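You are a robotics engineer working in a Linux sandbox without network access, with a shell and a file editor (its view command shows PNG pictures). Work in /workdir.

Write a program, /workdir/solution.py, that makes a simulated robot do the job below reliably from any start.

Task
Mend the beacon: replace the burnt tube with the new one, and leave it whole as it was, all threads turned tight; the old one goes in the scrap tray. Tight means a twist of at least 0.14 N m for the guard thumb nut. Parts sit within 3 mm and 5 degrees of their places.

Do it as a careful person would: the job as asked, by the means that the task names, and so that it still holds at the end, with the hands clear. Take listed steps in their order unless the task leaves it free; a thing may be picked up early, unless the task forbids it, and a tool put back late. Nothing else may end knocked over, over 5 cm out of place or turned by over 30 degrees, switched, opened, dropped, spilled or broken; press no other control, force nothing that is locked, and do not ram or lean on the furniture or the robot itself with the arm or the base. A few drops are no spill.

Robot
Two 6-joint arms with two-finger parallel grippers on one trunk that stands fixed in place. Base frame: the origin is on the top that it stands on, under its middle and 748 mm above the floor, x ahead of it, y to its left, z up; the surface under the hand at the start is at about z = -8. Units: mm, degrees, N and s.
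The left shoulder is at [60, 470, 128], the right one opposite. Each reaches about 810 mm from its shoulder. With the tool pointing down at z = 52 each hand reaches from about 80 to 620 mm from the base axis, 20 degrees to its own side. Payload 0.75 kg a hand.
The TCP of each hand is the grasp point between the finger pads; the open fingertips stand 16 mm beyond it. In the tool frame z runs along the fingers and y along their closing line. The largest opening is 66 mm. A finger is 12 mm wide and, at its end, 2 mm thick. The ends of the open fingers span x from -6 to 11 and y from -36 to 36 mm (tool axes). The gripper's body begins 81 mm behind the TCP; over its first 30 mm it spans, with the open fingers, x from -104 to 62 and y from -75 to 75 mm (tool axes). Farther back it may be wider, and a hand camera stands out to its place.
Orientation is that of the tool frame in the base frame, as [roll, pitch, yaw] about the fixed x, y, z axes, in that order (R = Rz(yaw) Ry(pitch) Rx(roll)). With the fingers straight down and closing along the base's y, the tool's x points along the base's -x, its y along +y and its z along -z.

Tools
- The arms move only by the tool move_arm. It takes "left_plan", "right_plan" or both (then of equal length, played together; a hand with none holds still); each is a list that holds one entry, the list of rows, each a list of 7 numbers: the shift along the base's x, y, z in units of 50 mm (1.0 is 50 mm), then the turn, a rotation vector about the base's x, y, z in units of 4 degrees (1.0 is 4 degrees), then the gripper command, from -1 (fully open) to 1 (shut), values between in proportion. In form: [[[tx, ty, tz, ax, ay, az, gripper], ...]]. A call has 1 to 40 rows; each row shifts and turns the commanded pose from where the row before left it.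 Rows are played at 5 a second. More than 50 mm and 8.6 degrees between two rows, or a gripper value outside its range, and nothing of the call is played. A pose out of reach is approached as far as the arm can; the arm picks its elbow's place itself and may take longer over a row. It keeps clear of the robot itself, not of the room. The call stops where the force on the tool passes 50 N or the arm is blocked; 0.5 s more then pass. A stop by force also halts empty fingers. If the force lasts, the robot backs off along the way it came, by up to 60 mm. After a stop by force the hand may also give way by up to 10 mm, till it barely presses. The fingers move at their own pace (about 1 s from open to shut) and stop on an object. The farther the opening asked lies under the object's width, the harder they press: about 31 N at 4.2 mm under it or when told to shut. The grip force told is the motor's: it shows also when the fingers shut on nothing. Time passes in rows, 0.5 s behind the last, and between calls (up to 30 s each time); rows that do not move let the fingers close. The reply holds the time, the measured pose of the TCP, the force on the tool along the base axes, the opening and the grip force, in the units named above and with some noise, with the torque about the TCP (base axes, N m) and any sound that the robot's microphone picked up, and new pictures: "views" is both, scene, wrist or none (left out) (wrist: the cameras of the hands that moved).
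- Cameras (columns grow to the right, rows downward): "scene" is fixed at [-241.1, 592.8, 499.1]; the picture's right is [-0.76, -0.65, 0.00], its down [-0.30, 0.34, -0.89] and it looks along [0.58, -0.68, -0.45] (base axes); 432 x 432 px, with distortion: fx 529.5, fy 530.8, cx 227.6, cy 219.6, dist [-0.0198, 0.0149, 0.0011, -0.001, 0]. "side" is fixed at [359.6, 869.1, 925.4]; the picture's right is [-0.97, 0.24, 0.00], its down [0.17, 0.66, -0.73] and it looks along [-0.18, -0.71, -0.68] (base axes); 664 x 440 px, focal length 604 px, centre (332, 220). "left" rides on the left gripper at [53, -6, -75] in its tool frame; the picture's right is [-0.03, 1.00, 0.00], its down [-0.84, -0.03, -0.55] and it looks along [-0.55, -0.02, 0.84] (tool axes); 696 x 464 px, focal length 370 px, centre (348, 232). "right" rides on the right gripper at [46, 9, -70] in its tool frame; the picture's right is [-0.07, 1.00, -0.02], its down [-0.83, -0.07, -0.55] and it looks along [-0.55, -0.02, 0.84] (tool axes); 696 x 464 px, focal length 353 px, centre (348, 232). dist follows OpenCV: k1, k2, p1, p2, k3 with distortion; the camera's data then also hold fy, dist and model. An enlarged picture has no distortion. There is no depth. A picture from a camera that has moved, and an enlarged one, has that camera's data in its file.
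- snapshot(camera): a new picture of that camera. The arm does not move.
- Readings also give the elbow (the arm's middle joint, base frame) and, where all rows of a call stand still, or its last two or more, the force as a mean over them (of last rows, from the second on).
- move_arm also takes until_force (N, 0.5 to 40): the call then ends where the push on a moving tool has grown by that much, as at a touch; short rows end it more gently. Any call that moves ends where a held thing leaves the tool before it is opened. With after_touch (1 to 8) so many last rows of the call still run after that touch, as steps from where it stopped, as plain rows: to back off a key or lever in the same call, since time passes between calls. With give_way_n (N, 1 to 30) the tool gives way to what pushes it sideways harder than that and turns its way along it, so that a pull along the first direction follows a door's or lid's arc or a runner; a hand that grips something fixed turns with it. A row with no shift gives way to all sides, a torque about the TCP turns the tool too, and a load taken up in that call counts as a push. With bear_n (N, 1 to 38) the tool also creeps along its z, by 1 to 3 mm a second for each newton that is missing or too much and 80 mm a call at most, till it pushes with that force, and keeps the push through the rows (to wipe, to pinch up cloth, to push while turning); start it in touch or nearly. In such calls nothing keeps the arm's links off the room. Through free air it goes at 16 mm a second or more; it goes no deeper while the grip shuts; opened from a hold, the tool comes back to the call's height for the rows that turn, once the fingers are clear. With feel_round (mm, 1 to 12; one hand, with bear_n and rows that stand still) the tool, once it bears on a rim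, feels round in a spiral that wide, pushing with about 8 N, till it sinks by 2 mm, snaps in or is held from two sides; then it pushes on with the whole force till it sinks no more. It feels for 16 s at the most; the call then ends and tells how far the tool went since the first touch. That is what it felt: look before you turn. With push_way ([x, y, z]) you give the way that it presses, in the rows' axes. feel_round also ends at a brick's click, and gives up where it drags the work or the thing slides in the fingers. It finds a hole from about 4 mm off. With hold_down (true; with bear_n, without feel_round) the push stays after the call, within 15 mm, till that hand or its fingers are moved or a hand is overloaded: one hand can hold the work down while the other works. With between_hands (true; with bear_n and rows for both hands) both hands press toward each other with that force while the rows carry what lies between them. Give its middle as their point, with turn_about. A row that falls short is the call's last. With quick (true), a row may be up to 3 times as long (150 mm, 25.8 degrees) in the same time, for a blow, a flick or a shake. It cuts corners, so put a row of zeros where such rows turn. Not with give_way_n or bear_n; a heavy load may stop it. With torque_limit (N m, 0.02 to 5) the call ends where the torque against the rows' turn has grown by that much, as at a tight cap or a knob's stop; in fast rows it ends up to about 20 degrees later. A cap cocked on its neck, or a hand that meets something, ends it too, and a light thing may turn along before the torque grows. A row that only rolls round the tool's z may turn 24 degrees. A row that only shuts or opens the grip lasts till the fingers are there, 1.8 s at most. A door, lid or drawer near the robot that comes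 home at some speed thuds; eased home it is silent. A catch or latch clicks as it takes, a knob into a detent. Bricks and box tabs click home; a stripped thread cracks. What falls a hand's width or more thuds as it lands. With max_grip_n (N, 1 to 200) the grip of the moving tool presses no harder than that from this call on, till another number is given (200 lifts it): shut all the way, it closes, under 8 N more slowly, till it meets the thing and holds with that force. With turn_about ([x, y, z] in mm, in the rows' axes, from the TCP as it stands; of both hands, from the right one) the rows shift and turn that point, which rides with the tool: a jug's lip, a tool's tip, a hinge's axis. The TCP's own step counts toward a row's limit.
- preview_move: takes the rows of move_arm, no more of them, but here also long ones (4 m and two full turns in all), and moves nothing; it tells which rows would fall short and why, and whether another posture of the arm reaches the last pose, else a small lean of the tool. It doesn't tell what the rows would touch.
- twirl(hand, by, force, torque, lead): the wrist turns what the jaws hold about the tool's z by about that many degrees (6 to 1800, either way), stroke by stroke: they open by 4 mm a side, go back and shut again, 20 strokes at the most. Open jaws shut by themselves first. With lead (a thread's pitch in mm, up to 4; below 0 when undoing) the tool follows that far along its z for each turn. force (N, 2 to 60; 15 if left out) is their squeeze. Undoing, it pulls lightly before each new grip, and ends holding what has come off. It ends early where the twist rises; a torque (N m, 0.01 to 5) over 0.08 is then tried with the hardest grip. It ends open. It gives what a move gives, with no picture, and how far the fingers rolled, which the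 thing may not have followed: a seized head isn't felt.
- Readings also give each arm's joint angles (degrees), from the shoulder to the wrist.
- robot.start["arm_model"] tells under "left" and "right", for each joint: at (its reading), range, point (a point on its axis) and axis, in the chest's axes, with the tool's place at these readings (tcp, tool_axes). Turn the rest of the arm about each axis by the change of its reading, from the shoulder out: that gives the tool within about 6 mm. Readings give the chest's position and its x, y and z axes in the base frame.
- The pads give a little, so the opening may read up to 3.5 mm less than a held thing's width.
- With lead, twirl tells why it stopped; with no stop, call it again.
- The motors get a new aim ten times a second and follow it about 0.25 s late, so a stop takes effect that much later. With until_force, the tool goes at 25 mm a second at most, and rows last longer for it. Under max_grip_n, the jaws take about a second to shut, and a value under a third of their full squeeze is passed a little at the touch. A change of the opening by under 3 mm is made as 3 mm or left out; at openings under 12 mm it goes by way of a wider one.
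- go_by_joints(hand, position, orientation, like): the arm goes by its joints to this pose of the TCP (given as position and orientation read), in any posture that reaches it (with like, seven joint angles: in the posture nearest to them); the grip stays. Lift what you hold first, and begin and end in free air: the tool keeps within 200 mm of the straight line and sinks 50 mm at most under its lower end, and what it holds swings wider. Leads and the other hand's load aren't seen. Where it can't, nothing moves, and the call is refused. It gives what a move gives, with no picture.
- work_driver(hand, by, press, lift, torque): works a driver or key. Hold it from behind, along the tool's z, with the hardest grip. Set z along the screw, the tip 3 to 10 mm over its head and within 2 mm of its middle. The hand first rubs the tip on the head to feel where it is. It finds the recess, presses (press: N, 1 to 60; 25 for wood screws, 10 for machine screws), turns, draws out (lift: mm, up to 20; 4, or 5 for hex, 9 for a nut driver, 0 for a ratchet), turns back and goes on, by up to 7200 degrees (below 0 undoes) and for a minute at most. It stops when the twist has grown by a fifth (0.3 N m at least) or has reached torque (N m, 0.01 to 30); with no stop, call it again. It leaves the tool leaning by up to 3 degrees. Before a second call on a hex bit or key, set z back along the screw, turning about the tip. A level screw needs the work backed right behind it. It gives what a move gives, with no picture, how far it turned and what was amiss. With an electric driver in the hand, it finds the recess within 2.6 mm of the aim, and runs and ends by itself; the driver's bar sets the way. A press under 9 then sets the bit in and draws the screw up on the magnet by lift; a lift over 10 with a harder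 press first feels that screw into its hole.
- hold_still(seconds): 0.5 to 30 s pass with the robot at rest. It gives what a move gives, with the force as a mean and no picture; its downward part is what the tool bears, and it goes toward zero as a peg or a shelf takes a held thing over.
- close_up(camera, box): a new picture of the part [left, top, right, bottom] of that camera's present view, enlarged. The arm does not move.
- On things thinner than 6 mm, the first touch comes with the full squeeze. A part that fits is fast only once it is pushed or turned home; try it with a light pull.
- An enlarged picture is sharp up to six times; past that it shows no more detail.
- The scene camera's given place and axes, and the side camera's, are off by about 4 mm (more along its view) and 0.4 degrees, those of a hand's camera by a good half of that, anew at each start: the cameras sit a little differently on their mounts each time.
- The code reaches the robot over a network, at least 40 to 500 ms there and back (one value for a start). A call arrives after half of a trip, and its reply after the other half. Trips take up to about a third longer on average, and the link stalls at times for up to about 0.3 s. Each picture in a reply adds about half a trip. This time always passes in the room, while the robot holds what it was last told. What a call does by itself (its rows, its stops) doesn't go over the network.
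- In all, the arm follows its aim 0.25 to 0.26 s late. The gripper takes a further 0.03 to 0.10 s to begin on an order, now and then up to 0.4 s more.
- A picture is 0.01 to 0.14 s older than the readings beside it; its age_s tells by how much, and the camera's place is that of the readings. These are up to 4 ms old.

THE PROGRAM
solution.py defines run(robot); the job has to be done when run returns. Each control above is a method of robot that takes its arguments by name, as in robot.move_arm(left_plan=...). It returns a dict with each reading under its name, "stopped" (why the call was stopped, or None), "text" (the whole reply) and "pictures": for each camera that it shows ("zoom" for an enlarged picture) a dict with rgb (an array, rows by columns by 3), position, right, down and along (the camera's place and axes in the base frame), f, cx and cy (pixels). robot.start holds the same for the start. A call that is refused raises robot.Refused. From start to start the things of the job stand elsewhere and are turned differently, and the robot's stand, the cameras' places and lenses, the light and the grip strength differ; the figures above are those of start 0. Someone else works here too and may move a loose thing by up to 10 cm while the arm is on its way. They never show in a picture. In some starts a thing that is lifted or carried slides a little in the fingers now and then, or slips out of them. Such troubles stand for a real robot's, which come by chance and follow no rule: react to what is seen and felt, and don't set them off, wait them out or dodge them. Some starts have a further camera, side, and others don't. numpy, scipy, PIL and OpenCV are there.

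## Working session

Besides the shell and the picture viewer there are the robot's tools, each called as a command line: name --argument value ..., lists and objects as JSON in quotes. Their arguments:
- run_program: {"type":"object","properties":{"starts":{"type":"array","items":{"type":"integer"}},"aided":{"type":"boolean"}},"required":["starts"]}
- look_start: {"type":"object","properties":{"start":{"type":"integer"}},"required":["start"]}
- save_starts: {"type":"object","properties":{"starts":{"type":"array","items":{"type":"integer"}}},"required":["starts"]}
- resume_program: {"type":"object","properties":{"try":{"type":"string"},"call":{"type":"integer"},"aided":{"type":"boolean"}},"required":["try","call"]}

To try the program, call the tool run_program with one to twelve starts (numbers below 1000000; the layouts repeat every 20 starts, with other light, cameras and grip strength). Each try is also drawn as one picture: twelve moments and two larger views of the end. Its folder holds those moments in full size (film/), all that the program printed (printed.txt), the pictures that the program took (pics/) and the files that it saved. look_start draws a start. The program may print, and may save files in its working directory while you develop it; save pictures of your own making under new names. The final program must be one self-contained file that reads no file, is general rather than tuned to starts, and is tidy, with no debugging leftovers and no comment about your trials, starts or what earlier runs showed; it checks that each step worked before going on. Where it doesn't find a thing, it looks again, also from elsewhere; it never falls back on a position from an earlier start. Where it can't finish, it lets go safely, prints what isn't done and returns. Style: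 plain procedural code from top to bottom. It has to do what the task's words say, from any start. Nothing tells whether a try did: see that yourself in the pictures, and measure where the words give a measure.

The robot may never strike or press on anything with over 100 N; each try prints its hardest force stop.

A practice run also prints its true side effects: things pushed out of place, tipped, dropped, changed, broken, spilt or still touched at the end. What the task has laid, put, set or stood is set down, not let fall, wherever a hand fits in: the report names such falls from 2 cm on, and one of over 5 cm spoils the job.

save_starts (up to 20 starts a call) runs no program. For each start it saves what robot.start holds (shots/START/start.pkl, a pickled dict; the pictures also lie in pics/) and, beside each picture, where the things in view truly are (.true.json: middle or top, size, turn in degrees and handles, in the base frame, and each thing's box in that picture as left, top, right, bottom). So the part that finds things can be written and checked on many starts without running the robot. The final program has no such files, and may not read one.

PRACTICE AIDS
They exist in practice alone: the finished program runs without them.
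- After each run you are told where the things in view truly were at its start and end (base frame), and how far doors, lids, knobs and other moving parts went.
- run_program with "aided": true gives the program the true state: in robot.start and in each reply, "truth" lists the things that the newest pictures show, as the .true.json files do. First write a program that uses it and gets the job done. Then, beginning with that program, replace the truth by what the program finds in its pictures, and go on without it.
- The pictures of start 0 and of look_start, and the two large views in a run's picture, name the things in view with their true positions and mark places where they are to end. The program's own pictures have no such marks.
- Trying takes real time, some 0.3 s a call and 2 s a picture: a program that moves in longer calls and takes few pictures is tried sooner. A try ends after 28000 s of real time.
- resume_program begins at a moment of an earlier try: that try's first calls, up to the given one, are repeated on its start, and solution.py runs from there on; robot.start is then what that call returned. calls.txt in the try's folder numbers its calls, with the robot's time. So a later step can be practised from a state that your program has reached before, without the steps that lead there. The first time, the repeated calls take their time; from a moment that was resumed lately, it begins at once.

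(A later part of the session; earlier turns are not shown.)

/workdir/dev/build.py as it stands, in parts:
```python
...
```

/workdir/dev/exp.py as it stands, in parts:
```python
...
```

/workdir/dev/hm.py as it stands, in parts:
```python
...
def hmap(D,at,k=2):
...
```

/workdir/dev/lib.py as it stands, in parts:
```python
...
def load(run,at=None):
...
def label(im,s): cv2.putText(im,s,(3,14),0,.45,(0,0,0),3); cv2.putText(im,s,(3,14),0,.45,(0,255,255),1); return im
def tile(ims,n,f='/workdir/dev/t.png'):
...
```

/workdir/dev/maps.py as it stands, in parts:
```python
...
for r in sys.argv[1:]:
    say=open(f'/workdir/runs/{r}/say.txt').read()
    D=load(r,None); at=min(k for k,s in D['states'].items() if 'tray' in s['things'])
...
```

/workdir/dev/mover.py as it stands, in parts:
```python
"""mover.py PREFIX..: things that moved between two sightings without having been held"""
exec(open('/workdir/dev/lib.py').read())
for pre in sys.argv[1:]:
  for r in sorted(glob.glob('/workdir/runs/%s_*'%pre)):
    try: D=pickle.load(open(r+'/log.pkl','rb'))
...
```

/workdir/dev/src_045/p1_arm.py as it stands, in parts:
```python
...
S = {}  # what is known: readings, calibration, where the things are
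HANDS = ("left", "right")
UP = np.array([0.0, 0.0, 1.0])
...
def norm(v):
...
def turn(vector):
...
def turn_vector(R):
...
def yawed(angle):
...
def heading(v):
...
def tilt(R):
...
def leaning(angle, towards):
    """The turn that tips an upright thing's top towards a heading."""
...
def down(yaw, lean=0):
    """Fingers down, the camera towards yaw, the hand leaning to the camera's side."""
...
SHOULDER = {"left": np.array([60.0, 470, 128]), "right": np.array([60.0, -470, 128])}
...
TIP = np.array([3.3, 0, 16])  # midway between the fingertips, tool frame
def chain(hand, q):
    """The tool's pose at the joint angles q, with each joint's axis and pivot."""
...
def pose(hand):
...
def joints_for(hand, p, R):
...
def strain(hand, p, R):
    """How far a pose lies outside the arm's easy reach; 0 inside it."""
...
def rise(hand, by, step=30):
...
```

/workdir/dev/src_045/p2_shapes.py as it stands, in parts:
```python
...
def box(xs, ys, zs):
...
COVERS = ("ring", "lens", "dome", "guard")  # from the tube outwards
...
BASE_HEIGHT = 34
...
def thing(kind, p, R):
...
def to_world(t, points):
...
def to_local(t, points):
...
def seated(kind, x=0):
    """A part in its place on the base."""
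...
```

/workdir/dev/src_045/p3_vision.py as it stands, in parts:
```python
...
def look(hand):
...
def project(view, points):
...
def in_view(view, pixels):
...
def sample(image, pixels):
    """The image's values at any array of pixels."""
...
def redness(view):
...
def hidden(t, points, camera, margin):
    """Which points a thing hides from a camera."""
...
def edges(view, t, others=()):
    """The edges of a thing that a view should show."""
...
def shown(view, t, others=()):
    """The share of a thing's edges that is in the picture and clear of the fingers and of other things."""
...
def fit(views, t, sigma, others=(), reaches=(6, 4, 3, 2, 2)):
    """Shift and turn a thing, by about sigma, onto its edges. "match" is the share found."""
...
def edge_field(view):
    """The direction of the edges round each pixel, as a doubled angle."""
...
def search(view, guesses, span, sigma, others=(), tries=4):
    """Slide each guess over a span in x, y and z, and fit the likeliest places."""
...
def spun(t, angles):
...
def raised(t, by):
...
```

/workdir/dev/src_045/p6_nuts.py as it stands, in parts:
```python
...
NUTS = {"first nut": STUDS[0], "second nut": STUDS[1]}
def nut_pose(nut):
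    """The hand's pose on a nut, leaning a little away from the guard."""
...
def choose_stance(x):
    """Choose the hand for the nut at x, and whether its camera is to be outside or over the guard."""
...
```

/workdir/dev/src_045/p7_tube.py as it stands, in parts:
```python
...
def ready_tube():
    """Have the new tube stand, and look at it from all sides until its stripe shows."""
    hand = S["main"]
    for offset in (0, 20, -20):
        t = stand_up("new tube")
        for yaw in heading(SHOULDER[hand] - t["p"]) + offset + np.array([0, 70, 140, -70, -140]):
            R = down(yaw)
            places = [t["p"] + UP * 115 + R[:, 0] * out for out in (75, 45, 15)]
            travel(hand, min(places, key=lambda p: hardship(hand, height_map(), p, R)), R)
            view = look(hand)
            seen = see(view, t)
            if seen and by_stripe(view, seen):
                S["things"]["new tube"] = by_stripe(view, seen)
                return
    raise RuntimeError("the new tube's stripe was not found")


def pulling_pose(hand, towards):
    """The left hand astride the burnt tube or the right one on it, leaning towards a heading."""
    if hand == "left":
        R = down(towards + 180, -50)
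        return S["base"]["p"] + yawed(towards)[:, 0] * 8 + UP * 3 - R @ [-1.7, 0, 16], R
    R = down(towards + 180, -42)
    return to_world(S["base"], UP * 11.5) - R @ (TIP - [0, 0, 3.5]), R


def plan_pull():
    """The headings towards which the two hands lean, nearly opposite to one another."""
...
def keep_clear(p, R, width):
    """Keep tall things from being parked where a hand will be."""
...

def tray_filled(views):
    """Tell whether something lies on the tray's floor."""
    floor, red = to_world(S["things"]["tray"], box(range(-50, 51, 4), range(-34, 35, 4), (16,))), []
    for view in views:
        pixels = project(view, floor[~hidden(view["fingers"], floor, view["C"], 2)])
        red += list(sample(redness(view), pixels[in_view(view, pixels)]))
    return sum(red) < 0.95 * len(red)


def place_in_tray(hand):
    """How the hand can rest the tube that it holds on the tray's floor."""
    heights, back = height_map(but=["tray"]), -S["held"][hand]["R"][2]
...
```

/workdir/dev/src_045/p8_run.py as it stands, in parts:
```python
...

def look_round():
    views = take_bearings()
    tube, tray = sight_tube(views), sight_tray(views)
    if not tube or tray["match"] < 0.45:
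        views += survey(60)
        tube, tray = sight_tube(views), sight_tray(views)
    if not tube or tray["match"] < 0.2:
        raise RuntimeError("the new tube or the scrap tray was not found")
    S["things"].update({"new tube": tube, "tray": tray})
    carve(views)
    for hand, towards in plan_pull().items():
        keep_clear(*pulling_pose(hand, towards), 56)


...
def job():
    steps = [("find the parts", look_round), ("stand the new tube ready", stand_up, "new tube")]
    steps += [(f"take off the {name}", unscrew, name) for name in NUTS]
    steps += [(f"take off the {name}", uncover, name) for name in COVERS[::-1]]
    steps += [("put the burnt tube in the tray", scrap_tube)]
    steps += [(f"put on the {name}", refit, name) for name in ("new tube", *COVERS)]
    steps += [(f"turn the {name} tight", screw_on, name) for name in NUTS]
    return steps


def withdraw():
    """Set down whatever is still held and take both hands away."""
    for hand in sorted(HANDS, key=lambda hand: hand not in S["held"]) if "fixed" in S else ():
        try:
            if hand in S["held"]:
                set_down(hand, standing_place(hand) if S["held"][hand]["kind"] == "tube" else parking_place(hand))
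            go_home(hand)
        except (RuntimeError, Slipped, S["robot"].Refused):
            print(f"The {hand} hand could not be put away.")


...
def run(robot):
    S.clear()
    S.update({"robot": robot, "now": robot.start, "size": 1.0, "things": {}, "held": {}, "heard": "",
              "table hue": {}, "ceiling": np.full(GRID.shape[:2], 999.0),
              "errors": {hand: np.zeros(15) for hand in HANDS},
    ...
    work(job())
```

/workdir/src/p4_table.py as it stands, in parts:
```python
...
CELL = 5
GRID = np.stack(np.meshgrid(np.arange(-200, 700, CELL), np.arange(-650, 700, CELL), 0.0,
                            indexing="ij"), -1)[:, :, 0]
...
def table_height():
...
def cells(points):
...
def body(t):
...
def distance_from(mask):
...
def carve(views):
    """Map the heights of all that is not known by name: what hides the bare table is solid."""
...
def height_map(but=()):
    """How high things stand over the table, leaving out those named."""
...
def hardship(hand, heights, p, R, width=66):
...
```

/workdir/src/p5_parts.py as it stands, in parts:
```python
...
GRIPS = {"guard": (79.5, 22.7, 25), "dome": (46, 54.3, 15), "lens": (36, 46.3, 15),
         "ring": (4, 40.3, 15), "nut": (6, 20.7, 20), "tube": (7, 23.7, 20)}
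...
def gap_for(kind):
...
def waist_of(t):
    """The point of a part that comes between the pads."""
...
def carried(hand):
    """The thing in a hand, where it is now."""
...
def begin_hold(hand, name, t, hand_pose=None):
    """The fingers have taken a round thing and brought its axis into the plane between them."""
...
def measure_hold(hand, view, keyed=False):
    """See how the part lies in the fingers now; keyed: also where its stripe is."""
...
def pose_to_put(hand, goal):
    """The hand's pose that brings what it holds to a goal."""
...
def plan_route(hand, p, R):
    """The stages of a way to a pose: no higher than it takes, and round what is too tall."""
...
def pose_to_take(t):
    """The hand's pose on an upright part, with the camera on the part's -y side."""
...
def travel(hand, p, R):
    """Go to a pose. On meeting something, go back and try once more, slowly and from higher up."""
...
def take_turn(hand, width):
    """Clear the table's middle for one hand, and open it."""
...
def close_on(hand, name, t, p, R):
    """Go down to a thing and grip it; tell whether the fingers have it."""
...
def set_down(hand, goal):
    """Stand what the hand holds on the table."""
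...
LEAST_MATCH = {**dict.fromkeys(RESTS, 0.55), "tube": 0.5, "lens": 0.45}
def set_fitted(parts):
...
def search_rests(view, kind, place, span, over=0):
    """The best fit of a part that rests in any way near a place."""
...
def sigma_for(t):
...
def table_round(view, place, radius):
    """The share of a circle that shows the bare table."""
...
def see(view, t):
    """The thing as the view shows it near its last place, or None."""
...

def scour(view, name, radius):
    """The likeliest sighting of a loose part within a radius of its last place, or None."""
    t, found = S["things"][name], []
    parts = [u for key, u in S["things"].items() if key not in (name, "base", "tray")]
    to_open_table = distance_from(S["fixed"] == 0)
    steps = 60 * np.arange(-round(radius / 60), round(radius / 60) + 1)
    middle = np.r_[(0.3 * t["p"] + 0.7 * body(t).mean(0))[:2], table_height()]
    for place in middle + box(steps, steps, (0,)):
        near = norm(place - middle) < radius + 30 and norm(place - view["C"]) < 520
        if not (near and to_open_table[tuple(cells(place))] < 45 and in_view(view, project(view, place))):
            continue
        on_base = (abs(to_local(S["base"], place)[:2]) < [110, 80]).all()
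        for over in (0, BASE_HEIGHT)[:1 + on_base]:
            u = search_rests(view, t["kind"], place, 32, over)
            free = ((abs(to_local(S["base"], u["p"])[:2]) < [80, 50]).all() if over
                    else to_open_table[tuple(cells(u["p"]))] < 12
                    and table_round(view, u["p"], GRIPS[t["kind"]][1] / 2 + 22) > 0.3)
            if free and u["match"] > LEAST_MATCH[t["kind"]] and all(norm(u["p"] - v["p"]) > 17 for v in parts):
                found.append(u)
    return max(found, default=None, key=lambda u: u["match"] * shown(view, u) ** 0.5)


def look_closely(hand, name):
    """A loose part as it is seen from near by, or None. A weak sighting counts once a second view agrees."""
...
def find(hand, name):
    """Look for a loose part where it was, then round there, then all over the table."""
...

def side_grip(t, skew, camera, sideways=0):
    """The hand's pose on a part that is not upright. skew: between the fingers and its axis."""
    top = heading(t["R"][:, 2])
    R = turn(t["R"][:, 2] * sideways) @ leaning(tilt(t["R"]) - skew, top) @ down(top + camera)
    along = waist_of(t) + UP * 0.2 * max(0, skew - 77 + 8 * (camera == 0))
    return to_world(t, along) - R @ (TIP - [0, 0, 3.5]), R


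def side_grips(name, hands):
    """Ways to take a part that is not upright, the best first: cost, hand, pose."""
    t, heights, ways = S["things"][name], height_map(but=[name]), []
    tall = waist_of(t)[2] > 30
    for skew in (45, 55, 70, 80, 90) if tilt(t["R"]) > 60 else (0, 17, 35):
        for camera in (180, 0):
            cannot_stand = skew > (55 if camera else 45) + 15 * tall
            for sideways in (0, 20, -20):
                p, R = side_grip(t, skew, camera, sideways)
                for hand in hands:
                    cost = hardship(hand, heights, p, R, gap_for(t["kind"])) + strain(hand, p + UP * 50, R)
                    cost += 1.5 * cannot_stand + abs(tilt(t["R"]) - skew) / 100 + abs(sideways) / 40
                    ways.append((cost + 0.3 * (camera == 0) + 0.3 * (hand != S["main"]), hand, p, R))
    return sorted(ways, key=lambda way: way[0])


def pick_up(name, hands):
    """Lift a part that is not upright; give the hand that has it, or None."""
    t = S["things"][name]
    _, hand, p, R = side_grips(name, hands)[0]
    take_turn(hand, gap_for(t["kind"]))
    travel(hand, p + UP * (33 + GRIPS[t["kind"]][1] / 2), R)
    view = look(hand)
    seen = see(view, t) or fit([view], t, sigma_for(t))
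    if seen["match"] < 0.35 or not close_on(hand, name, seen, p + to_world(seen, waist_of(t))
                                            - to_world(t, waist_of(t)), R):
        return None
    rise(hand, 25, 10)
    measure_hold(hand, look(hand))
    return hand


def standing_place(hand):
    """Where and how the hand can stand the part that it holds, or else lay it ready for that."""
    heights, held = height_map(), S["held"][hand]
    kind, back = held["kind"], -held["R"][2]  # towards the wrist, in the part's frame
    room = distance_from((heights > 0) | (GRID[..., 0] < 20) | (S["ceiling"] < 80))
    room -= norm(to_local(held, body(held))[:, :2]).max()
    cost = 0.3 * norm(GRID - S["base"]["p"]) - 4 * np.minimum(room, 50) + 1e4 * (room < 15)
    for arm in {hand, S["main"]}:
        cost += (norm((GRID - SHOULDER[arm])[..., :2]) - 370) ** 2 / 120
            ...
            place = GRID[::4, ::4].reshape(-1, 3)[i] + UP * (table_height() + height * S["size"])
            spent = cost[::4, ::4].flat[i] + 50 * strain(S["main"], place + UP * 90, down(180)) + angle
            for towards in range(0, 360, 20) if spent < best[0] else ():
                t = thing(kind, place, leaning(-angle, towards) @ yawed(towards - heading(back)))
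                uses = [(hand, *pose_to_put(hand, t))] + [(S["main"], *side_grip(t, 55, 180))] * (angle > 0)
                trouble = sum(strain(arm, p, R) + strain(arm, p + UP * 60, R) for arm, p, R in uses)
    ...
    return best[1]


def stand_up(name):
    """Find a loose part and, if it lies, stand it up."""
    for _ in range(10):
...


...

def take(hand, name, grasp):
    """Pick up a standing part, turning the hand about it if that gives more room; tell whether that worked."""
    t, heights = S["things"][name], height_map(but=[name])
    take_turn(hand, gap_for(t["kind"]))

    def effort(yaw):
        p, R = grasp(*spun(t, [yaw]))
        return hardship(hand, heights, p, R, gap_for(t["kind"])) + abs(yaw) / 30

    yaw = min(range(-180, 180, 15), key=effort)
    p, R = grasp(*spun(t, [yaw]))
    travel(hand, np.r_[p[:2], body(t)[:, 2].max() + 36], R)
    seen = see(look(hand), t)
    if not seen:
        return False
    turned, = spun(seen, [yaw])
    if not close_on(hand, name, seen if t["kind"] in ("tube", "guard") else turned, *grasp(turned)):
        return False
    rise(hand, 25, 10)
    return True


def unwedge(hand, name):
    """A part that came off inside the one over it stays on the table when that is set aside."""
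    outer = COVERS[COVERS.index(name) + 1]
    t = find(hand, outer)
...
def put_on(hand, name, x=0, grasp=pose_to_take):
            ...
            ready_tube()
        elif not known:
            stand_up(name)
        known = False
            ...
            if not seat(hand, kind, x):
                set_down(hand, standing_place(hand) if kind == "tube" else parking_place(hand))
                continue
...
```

```bash
cd /workdir && python - <<'E'
import sys; sys.path.insert(0,'dev'); from ed import *
put('''
def free_room(heights, top):
    """For each cell: its distance from all that a part of some height has to keep off, and how hemmed in it is."""
    brink = distance_from(~S["top"] & (GRID[..., 0] < 30)) < 40
    room = distance_from((heights > 0) | brink | (S["ceiling"] < top + 15))
    return room, np.maximum(0, 110 - distance_from(height_map(but=S["things"]) > 100))


def parking_place(hand):
    """A clear place for the part in a hand, near the beacon and out of the hands' way."""
    heights, kind = height_map(), S["held"][hand]["kind"]
    top = body(thing(kind, np.zeros(3), np.eye(3)))[:, 2].max()
    by_tube = norm(GRID - S["things"].get("new tube", S["base"])["p"]) < 0.7 * top
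    room, hemmed = free_room(heights + by_tube, top)
    spare = room - GRIPS[kind][1] / 2 - 30 * (kind == "guard")
    cost = norm(GRID - S["base"]["p"]) - 4 * np.minimum(spare, 35) + 1e4 * (spare < 12) + 1.5 * hemmed
    cost += 0.5 * abs(norm((GRID - SHOULDER[hand])[..., :2]) - 370)
    best = (np.inf, None)
    for i in np.argsort(cost[::3, ::3], axis=None)[:250]:
        place, spent = GRID[::3, ::3].reshape(-1, 3)[i] + UP * table_height(), cost[::3, ::3].flat[i]
        for yaw in (0, 30, -30, 60, -60, 90, -90) if spent < best[0] else ():
            t = thing(kind, place, yawed(heading(carried(hand)["R"][:, 0]) + yaw))
            p, R = pose_to_put(hand, t)
            trouble = hardship(hand, heights, p, R, gap_for(kind)) + strain(hand, p + UP * 70, R)
            trouble += max(0, 15 - room[tuple(cells(body(t)).T)].min())
            best = min(best, (spent + 50 * trouble + 0.3 * abs(yaw), t), key=lambda pair: pair[0])
    return best[1]
''',after='let_go')
sub('''    room = distance_from((heights > 0) | (GRID[..., 0] < 20) | (S["ceiling"] < 80))
''','''    room, hemmed = free_room(heights, 65)
''')
sub('''4 * np.minimum(room, 50) + 1e4 * (room < 15)
    for arm in {hand, S["main"]}:''','''4 * np.minimum(room, 50) + 1e4 * (room < 15) + hemmed
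    for arm in {hand, user}:''')
sub('''def standing_place(hand):
    """Where and how the hand can stand the part that it holds, or else lay it ready for that."""''','''def standing_place(hand, user):
    """Where and how a hand can stand its part for the hand that will use it, or else lay it ready for that."""''')
sub('50 * strain(S["main"], place + UP * 90, down(180))','50 * strain(user, place + UP * 90, down(180))')
sub('[(S["main"], *side_grip(t, 55, 180))]','[(user, *side_grip(t, 55, 180))]')
sub('set_down(hand, standing_place(hand) if kind == "tube" else parking_place(hand))','put_aside(hand)')
sub('set_down(hand, standing_place(hand) if S["held"][hand]["kind"] == "tube" else parking_place(hand))','put_aside(hand)')
put('''
def side_grip(t, skew, camera, sideways=0):
    """The hand's pose aslant on a part. skew: between the fingers and its axis; sideways: about its axis."""
    top = heading(t["R"][:, 2])
    R = turn(t["R"][:, 2] * sideways) @ leaning(tilt(t["R"]) - skew, top) @ down(top + camera)
    along = waist_of(t) + UP * 0.2 * max(0, skew - 77 + 8 * (camera == 0))
    return to_world(t, along) - R @ (TIP - [0, 0, 3.5]), R


def side_grips(name, hands):
    """Ways to take a part aslant, the best first: cost, hand, pose. The first hand is preferred."""
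    t, heights, ways = S["things"][name], height_map(but=[name]), []
    tall, upright = waist_of(t)[2] > 30, tilt(t["R"]) < 10
    for skew in (45, 55, 70, 80, 90) if tilt(t["R"]) > 60 else (0, 17, 35):
        for camera in (180, 0):
            cannot_stand = skew > (55 if camera else 45) + 15 * tall
            for sideways in range(0, 360, 30) if upright else (0, 20, -20):
                p, R = side_grip(t, skew, camera, sideways)
                failures = sum(norm(p - at) < 20 and norm(turn_vector(R @ turned.T)) < 18 for at, turned in S["failed"])
                awkward = 1.5 * cannot_stand + abs(tilt(t["R"]) - skew) / 100 + 1.5 * abs(R[2, 1]) + 0.3 * (camera == 0)
                for hand in hands:
                    cost = hardship(hand, heights, p, R, gap_for(t["kind"])) + strain(hand, p + UP * 50, R)
                    ways.append((cost + awkward + failures ** 2 + 0.3 * (hand != hands[0]), hand, p, R))
    return sorted(ways, key=lambda way: way[0])


def pick_up(name, hands):
    """Lift a part with a slanting grip; give the hand that has it, or None."""
    t = S["things"][name]
    _, hand, p, R = side_grips(name, hands)[0]
    take_turn(hand, gap_for(t["kind"]))
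    travel(hand, p + UP * (33 + GRIPS[t["kind"]][1] / 2), R)
    view = look(hand)
    seen = see(view, t) or fit([view], t, sigma_for(t))
    if seen["match"] < 0.35 or not close_on(hand, name, seen, p + to_world(seen, waist_of(t))
                                            - to_world(t, waist_of(t)), R):
        S["failed"].append((p, R))
        return None
    rise(hand, 25, 10)
    measure_hold(hand, look(hand))
    return hand
''')
put('''
def put_aside(hand):
    upright = S["held"][hand]["kind"] != "tube" and S["held"][hand]["R"][2, 2] < -0.95
    set_down(hand, parking_place(hand) if upright else standing_place(hand, hand))


def hemmed_in(hand, name):
    """Tell whether a standing part is much easier to take aslant, or with the other hand, than from above."""
    t, heights = S["things"][name], height_map(but=[name])
    effort = min(hardship(hand, heights, *pose_to_take(u), gap_for(t["kind"])) for u in spun(t, range(0, 360, 15)))
    return effort > 4 and side_grips(name, HANDS)[0][0] < effort - 3


def stand_up(user, name):
    """Find a loose part and have it stand where a hand can take it from above."""
    hands = sorted(HANDS, key=lambda hand: hand != user)
    for _ in range(10):
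        upright = tilt(S["things"][name]["R"]) < 10
        t = find(user if upright else side_grips(name, hands)[0][1], name)
        if tilt(t["R"]) < 10 and not hemmed_in(user, name):
            return t
        try:
            hand = pick_up(name, hands)
            if hand:
                set_down(hand, standing_place(hand, user))
        except Slipped:
            continue
    raise RuntimeError(f"the {name} could not be stood up")
''',after='standing_place')
put('''
def take(hand, name, grasp):
    """Pick up a standing part, turning the hand about it if that gives more room; tell whether that worked."""
    t, heights = S["things"][name], height_map(but=[name])
    kind, keyed = t["kind"], t["kind"] in ("tube", "guard")
    if t["p"][2] < S["level"] - 10 and hemmed_in(hand, name):
        return False
    take_turn(hand, gap_for(kind))

    def effort(yaw):
        poses = [grasp(*spun(t, [yaw]))] + [grasp(*spun(raised(seated(kind), 20), [yaw]))] * keyed
        return sum(hardship(hand, heights, p, R, gap_for(kind)) for p, R in poses) + abs(yaw) / 30

    yaw = min(range(-180, 180, 15), key=effort)
    p, R = grasp(*spun(t, [yaw]))
    travel(hand, np.r_[p[:2], body(t)[:, 2].max() + 36], R)
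    seen = see(look(hand), t)
    if not seen:
        return False
    turned, = spun(seen, [yaw])
    if not close_on(hand, name, seen if keyed else turned, *grasp(turned)):
        return False
    rise(hand, 25, 10)
    return True
''')
sub('''                stand_up(name)
                taken''','''                stand_up(hand, name)
                taken''')
sub('''        elif not known:
            stand_up(name)''','''        elif not known:
            stand_up(hand, name)''')
sub('t = stand_up("new tube")','t = stand_up(hand, "new tube")')
sub('("stand the new tube ready", stand_up, "new tube")]','("stand the new tube ready", make_ready, "new tube")]')
put('''
def make_ready(name):
    stand_up(S["main"], name)
''',after='look_round')
sub('"held": {}, "heard": "",','"held": {}, "heard": "", "failed": [],')
E
python dev/undef.py
```

```text
unused ['bar', 'run']
long lines 0
```

```bash
cd /workdir && python - <<'E'
import sys; sys.path.insert(0,'dev'); from ed import *
put('''
def scour(view, name, radius):
    """The likeliest sighting of a loose part within a radius of its last place, or None."""
    t, found = S["things"][name], []
    others = [u for key, u in S["things"].items() if key not in (name, "tray")]
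    heights = height_map(but=[name, "tray"])
    to_open_table = distance_from(heights == 0)
    steps = 60 * np.arange(-round(radius / 60), round(radius / 60) + 1)
    middle = np.r_[(0.3 * t["p"] + 0.7 * body(t).mean(0))[:2], table_height()]
    for place in middle + box(steps, steps, (0,)):
        near = norm(place - middle) < radius + 30 and norm(place - view["C"]) < 520
        if not (near and to_open_table[tuple(cells(place))] < 55 and in_view(view, project(view, place))):
            continue
        on_base = (abs(to_local(S["base"], place)[:2]) < [110, 80]).all()
        for over in (0, BASE_HEIGHT)[:1 + on_base]:
            u = search_rests(view, t["kind"], place, 32, over)
            foot = np.r_[body(u).mean(0)[:2], table_height()]
            free = (abs(heights[tuple(cells(foot))] - over) < 4 if over else to_open_table[tuple(cells(foot))] < 12
                    and table_round(view, foot, norm((body(u) - foot)[:, :2]).max() + 15) > 0.3)
            if free and u["match"] > LEAST_MATCH[t["kind"]] and shown(view, u, others) > 0.5:
                found.append(u)
    return max(found, default=None, key=lambda u: u["match"] * shown(view, u, others) ** 0.5)
''')
E
cat > dev/trayf.py <<'E'
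exec(open('/workdir/dev/lib.py').read())
def measure(view,held=()):
    floor=to_world(S["things"]["tray"], box(range(-50, 51, 2), range(-34, 35, 2), (16,)))
    ok=~hidden(view["fingers"], floor, view["C"], 4)
    for h in held: ok&=~hidden(h,floor,view['C'],6)
    px=project(view,floor[ok]); px=px[in_view(view,px)]
    if len(px)<600: return None
    return round(float((norm(sample(edge_field(view),px))>0.3).mean()),2), round(float(1-sample(redness(view),px).mean()),2)
for pre in sys.argv[1:]:
  for r in sorted(glob.glob('/workdir/runs/%s_*'%pre)):
    import re
    say=open(r+'/say.txt').read(); m=re.search(r'\[(\d+) \S+ +scrap_tube',say)
    if not m: continue
    end=int(m[1]); D=load(r.split('/')[-1],end); out=[]
    for v in D['views']:
        if end-45<v['n']<=end:
            st=D['states'][v['n']-1]; held=[dict(t,p=v['fingers']['p']+v['fingers']['R']@t['p'],R=v['fingers']['R']@t['R']) for t in st['held'].values()]
            x=measure(v,held)
            if x and v['hand']=='right' and (held or 'burnt tube' in st['things']): out.append(('E' if held else 'F',)+x)
    print(r.split('/')[-1],out)
E
python dev/trayf.py 036 044 045
```

```text
036_start20 [('E', 0.0, 0.02), ('E', 0.01, 0.05), ('F', 0.18, 0.28), ('F', 0.25, 0.33)]
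036_start21 [('E', 0.02, 0.0), ('E', 0.0, 0.0), ('E', 0.0, 0.0), ('E', 0.0, 0.0), ('F', 0.23, 0.42), ('F', 0.3, 0.28), ('F', 0.27, 0.3), ('F', 0.24, 0.24)]
036_start22 [('E', 0.0, 0.0), ('E', 0.0, 0.0), ('F', 0.15, 0.28), ('F', 0.26, 0.22), ('F', 0.22, 0.33)]
036_start23 [('E', 0.03, 0.0), ('E', 0.01, 0.0), ('F', 0.21, 0.24), ('F', 0.34, 0.39), ('F', 0.22, 0.18)]
036_start24 [('E', 0.04, 0.01), ('E', 0.01, 0.01), ('E', 0.01, 0.0), ('F', 0.17, 0.15), ('F', 0.18, 0.11), ('F', 0.15, 0.12)]
036_start25 [('E', 0.03, 0.0), ('E', 0.03, 0.0), ('E', 0.0, 0.0), ('F', 0.18, 0.19)]
036_start27 [('E', 0.0, 0.0), ('F', 0.15, 0.24), ('F', 0.25, 0.24)]
036_start34 [('E', 0.0, 0.0), ('E', 0.01, 0.0), ('E', 0.01, 0.0), ('F', 0.16, 0.13), ('F', 0.3, 0.21), ('F', 0.24, 0.18), ('F', 0.19, 0.08)]
036_start35 [('E', 0.0, 0.25), ('E', 0.0, 0.01), ('E', 0.0, 0.0), ('E', 0.0, 0.18), ('F', 0.2, 0.96), ('F', 0.3, 0.61), ('F', 0.21, 0.36), ('F', 0.19, 0.31)]
036_start36 [('E', 0.0, 0.04), ('E', 0.0, 0.05), ('E', 0.0, 0.0), ('E', 0.0, 0.46), ('F', 0.18, 0.33), ('F', 0.29, 0.4), ('F', 0.26, 0.54), ('F', 0.19, 0.14)]
036_start38 [('E', 0.0, 0.0), ('E', 0.0, 0.02), ('E', 0.0, 0.11), ('F', 0.14, 0.19)]
044_start28 [('E', 0.0, 0.0), ('E', 0.04, 0.0), ('E', 0.11, 0.0), ('E', 0.0, 0.0), ('F', 0.13, 0.11), ('F', 0.09, 0.1), ('F', 0.41, 0.22)]
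044_start29 [('E', 0.01, 0.0), ('F', 0.16, 0.16), ('F', 0.26, 0.17)]
044_start31 [('E', 0.04, 0.02), ('E', 0.04, 0.0), ('E', 0.0, 0.0), ('F', 0.25, 0.19), ('F', 0.3, 0.28), ('F', 0.3, 0.16)]
044_start32 [('E', 0.02, 0.01), ('E', 0.11, 0.0), ('F', 0.15, 0.2), ('F', 0.28, 0.29), ('F', 0.37, 0.25)]
044_start33 [('E', 0.0, 0.0), ('E', 0.0, 0.0), ('E', 0.0, 0.0), ('F', 0.18, 0.24), ('F', 0.33, 0.34), ('F', 0.27, 0.29), ('F', 0.24, 0.17)]
044_start37 [('E', 0.0, 0.03), ('E', 0.0, 0.0), ('F', 0.16, 0.24), ('F', 0.08, 0.1), ('F', 0.17, 0.14)]
044_start40 [('E', 0.0, 0.0), ('E', 0.0, 0.01), ('E', 0.02, 0.0), ('F', 0.13, 0.14), ('F', 0.06, 0.03), ('F', 0.05, 0.04), ('F', 0.33, 0.22)]
044_start44 [('E', 0.0, 0.0), ('E', 0.0, 0.0), ('E', 0.01, 0.0), ('F', 0.13, 0.19)]
044_start50 [('E', 0.0, 0.03), ('E', 0.0, 0.0), ('F', 0.14, 0.24), ('F', 0.25, 0.44), ('F', 0.18, 0.24), ('F', 0.23, 0.23)]
044_start58 [('E', 0.01, 0.0), ('E', 0.01, 0.0), ('E', 0.0, 0.0), ('F', 0.18, 0.18)]
045_start41 [('E', 0.02, 0.01), ('F', 0.12, 0.17), ('F', 0.24, 0.22), ('F', 0.19, 0.15)]
045_start42 [('E', 0.0, 0.0), ('E', 0.0, 0.04), ('F', 0.18, 0.25)]
045_start48 [('E', 0.0, 0.0), ('F', 0.15, 0.14)]
045_start52 [('E', 0.02, 0.0), ('E', 0.0, 0.0), ('F', 0.14, 0.18)]
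045_start59 [('F', 0.0, 0.19), ('F', 0.0, 0.34)]
```

```bash
cd /workdir && python - <<'E'
import sys; sys.path.insert(0,'dev'); from ed import *
put('''
def tray_filled(views):
    """Tell whether something lies on the tray's floor: it is not red and, unlike glare, it has edges."""
    floor, signs = to_world(S["things"]["tray"], box(range(-50, 51, 2), range(-34, 35, 2), (16,))), []
    for view in views:
        pixels = project(view, floor[~hidden(view["fingers"], floor, view["C"], 4)])
        pixels = pixels[in_view(view, pixels)]
        signs.append(np.c_[sample(redness(view), pixels) < 0.5, norm(sample(edge_field(view), pixels)) > 0.3])
    signs = np.vstack(signs)
    return signs.sum(0).min() > 0.04 * len(signs)
''')
E
cat > dev/places.py <<'E'
"""places.py RUN...: simulate where everything would be parked with the present code -> dev/t.png"""
__name__='x'
exec(open('/workdir/dev/hm.py').read())
def at_pose(hand,p,R):
    q=joints_for(hand,p,R); pp,RR=chain(hand,q)[:2]
    S['now']=dict(S['now'],**{hand+'_position':pp,hand+'_orientation':Rotation.from_matrix(RR).as_euler('xyz',degrees=True),hand+'_width':30})
ims=[]
for r in sys.argv[1:]:
    D=load(r,None); at=min(k for k,s in D['states'].items() if 'tray' in s['things'])
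    S.clear(); S.update(D['states'][at]); S['now']=[l for l in D['log'] if l[0]<=at][-1][3]; S['failed']=[]
    S['base']=S['things']['base']
    carve([v for v in D['views'] if v['n']<=at]); S['ceiling'][:]=999
    tw=plan_pull(); out=['pull']
    for hand, towards in tw.items(): keep_clear(*pulling_pose(hand, towards), 56); out.append('%.0f'%hardship(hand,height_map(but=['base']),*pulling_pose(hand,towards),56))
    hands=sorted(HANDS,key=lambda h:h!=S['main']); routes=[]
    def go(hand,name,t,p,R,place):
        at_pose(hand,p,R); begin_hold(hand,name,t); at_pose(hand,p+UP*25,R); g=place(); pp,RR=pose_to_put(hand,g)
        st=plan_route(hand,pp+UP*22,RR); routes.append(np.array([p]+[s[0] for s in st]))
        out.append('%s %s %.0f'%(name[:3],hand[0],hardship(hand,height_map(),pp,RR,gap_for(t['kind'])))); del S['held'][hand]; S['things'][name]=g
    for i in range(3):
        t=S['things']['new tube']
        if tilt(t['R'])<10: break
        c,hand,p,R=side_grips('new tube',hands)[0]; out.append('(%.1f)'%c); go(hand,'new tube',t,p,R,lambda:standing_place(hand,S['main']))
    for name,x in NUTS.items():
        hand=choose_stance(x); t=seated('nut',x); set_fitted([f for f in S['fitted'] if f!=('nut',x)]); go(hand,name,t,*nut_pose(t),lambda:parking_place(hand))
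    for name in COVERS[::-1]:
        hand=S['main']; t=seated(name); set_fitted([f for f in S['fitted'] if f[0]!=name]); go(hand,name,t,*pose_to_take(t),lambda:parking_place(hand))
    print(r,' '.join(out),[n for n in COVERS if hemmed_in(S['main'],n)])
    for h in HANDS: at_pose(h,*pulling_pose(h,tw[h]))
    im=hmap(D,at); top=cv2.resize(np.uint8(S['top']),None,fx=2,fy=2,interpolation=0)[::-1,::-1]>0
    im[(im==235).all(-1)&~top]=170
    im=im[::-1,::-1].copy()
    for rt in routes: cv2.polylines(im,[((rt[:,1::-1]-GRID[0,0,1::-1])/CELL*2+1).astype(np.int32)],False,(0,0,255),1)
    ims.append(label(im[::-1,::-1][40:340,60:460].copy(),r))
tile(ims,4)
E
time python dev/places.py 044_start40 045_start41 045_start42 045_start43 044_start44 045_start45 045_start46 045_start47 045_start48 044_start29 044_start50 044_start31 045_start52 044_start33 045_start54 045_start55 045_start56 044_start37 044_start58 045_start59
```

```text
044_start40 pull 0 0 (0.9) new l 0 fir r 0 sec l 0 gua l 0 dom l 0 len l 0 rin l 0 []
045_start41 pull 0 0 (1.9) new l 1 (1.9) new r 0 (0.5) new r 0 fir r 0 sec r 0 gua r 0 dom r 0 len r 0 rin r 0 []
045_start42 pull 0 0 (1.6) new l 0 (0.5) new l 0 fir l 0 sec l 0 gua l 0 dom l 0 len l 0 rin l 0 []
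045_start43 pull 0 0 (0.5) new l 0 fir r 0 sec l 0 gua l 0 dom l 0 len l 0 rin l 0 []
044_start44 pull 1 0 (1.6) new l 0 (0.5) new l 0 fir l 0 sec l 0 gua l 0 dom l 0 len l 0 rin l 0 []
045_start45 pull 0 0 (1.9) new l 0 (0.5) new l 0 fir l 0 sec l 0 gua l 0 dom l 0 len l 0 rin l 0 []
045_start46 pull 0 0 (0.0) new l 0 fir r 0 sec l 0 gua l 0 dom l 0 len l 0 rin l 0 []
045_start47 pull 0 0 (0.5) new l 0 fir r 0 sec l 0 gua l 0 dom l 0 len l 0 rin l 0 []
045_start48 pull 0 0 (0.5) new l 0 fir l 0 sec l 0 gua l 0 dom l 0 len l 0 rin l 0 []
044_start29 pull 0 0 (2.1) new l 0 (0.5) new l 0 fir r 0 sec l 0 gua l 0 dom l 0 len l 0 rin l 0 []
044_start50 pull 0 0 (2.8) new l 0 (0.5) new l 0 fir l 0 sec l 0 gua l 0 dom l 0 len l 0 rin l 0 []
044_start31 pull 0 0 (1.6) new l 0 (0.5) new l 0 fir l 0 sec l 0 gua l 0 dom l 0 len l 0 rin l 0 []
045_start52 pull 0 0 (0.5) new l 0 fir l 0 sec l 0 gua l 0 dom l 0 len l 0 rin l 0 []
044_start33 pull 0 0 (3.4) new l 0 (0.5) new l 0 fir l 0 sec l 0 gua l 0 dom l 0 len l 0 rin l 0 []
045_start54 pull 0 0 (1.9) new r 0 (0.5) new l 0 fir l 0 sec l 0 gua l 0 dom l 0 len l 0 rin l 0 []
045_start55 pull 0 0 (1.6) new l 0 (0.5) new l 0 fir r 0 sec l 0 gua l 0 dom l 0 len l 0 rin l 0 []
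045_start56 pull 0 0 (1.6) new l 0 (0.5) new l 0 fir l 0 sec l 0 gua l 0 dom l 0 len l 0 rin l 0 []
044_start37 pull 0 0 (0.8) new l 0 fir r 0 sec l 0 gua r 0 dom r 0 len r 0 rin r 0 []
044_start58 pull 0 0 (1.8) new l 0 (0.5) new l 0 fir r 0 sec l 0 gua l 0 dom l 0 len l 0 rin l 0 []
045_start59 pull 0 0 (1.6) new l 0 (0.5) new l 0 fir l 0 sec l 0 gua l 0 dom l 0 len l 0 rin l 0 []
real	1m4.336s
user	1m3.746s
sys	0m0.529s
```

View /workdir/dev/t.png

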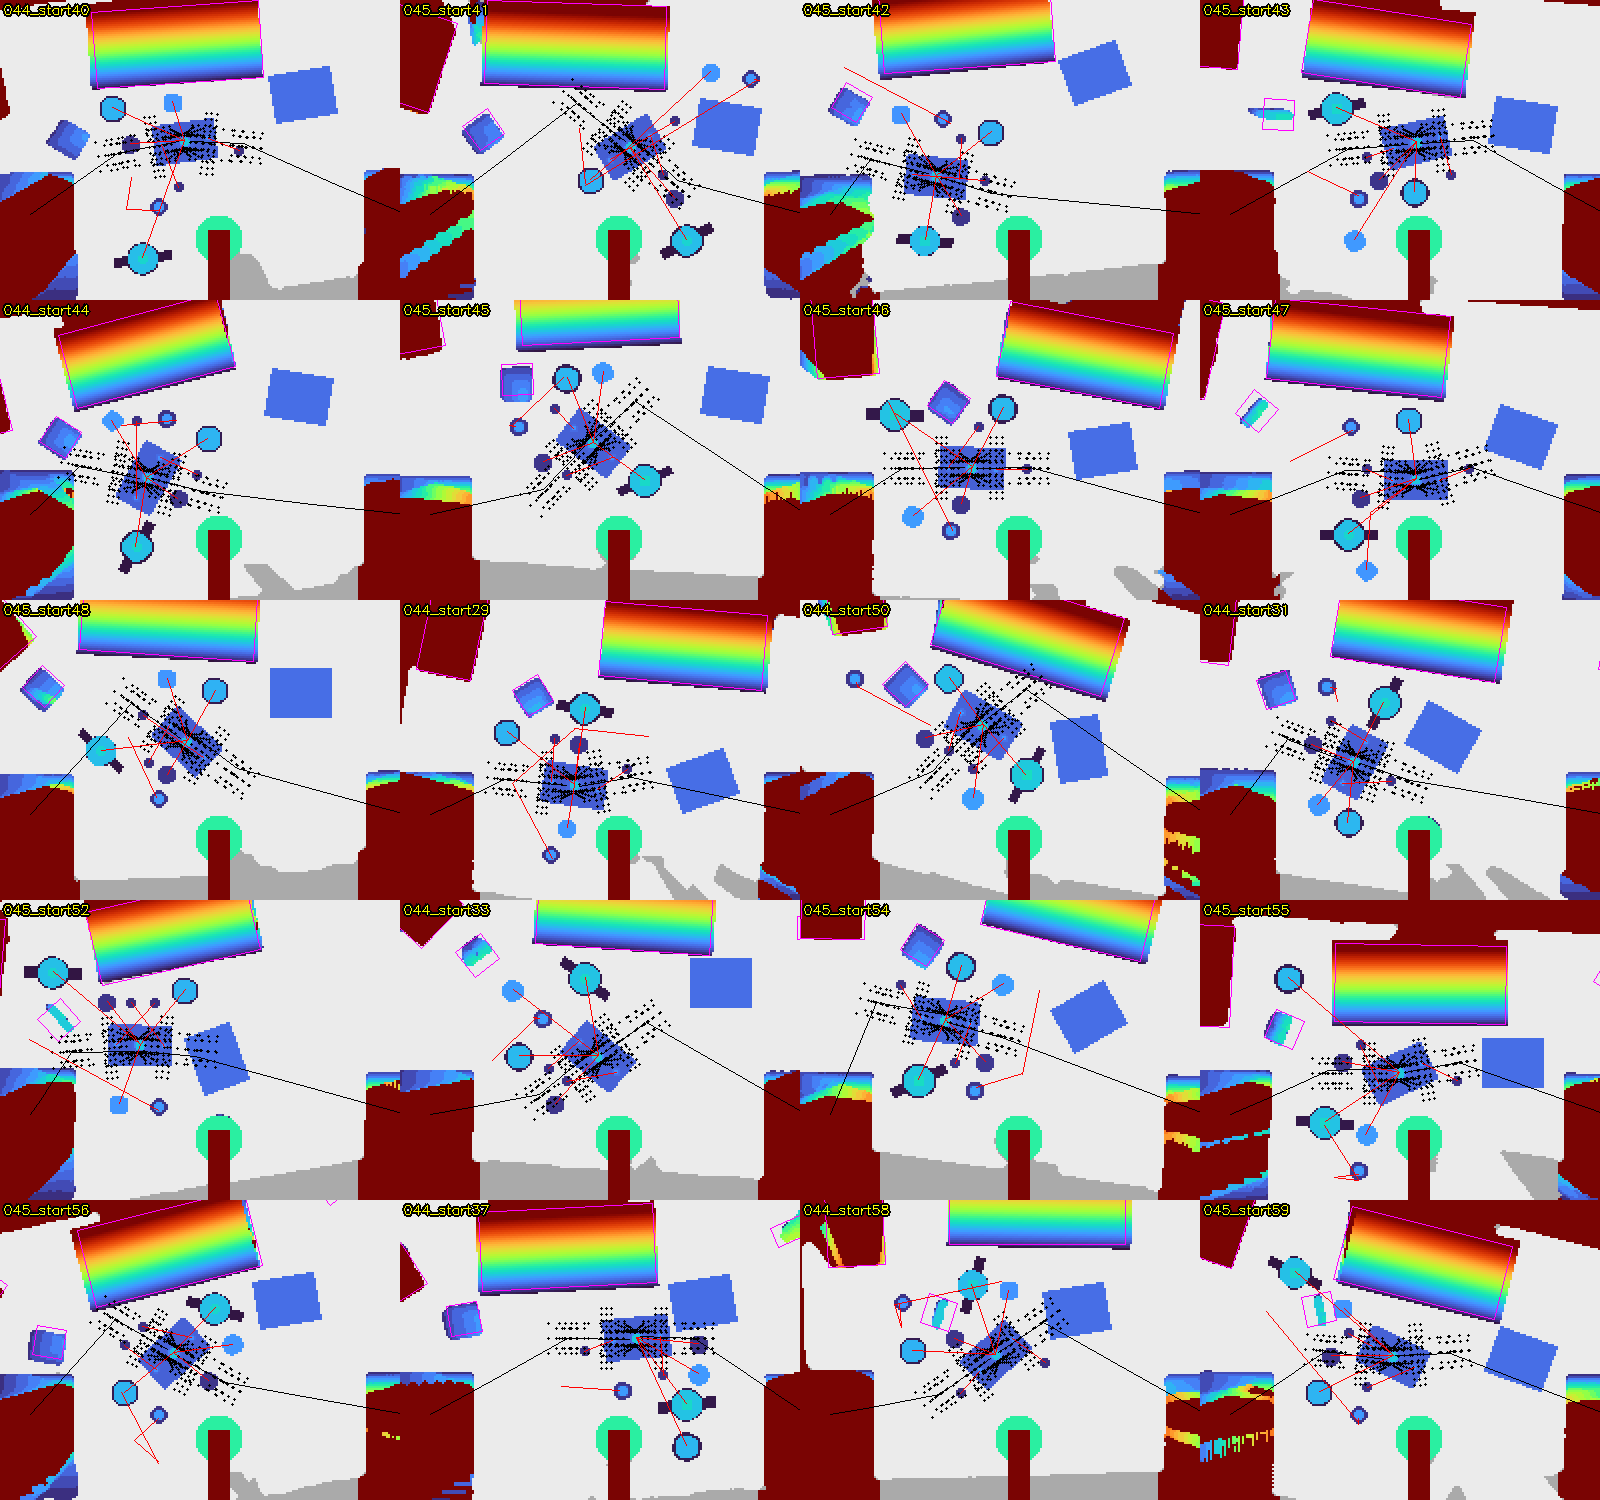

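```bash
cd /workdir && python - <<'E'
import sys; sys.path.insert(0,'dev'); from ed import *
sub('''    return room, np.maximum(0, 110 - distance_from(height_map(but=S["things"]) > 100))
''','''    by_tall = 110 - distance_from(height_map(but=S["things"]) > 100)
    return room, by_tall.clip(0) + 0.6 * (GRID[..., 0] - 300).clip(0)
''')
E
python dev/undef.py; python dev/places.py 045_start41 045_start52 045_start55 045_start59; python dev/build.py
```

```text
unused ['bar', 'run']
long lines 0
045_start41 pull 0 0 (1.9) new l 1 (1.9) new r 0 (0.5) new r 0 fir r 0 sec r 0 gua r 0 dom r 0 len r 0 rin r 0 []
045_start52 pull 0 0 (0.5) new l 0 fir l 0 sec l 0 gua l 0 dom l 0 len l 0 rin l 0 []
045_start55 pull 0 0 (1.6) new l 0 (0.5) new l 0 fir r 0 sec l 0 gua l 0 dom l 0 len l 0 rin l 0 []
045_start59 pull 0 0 (1.6) new l 0 (0.5) new l 0 fir l 0 sec l 0 gua l 0 dom l 0 len l 0 rin l 0 []
2186 lines
```

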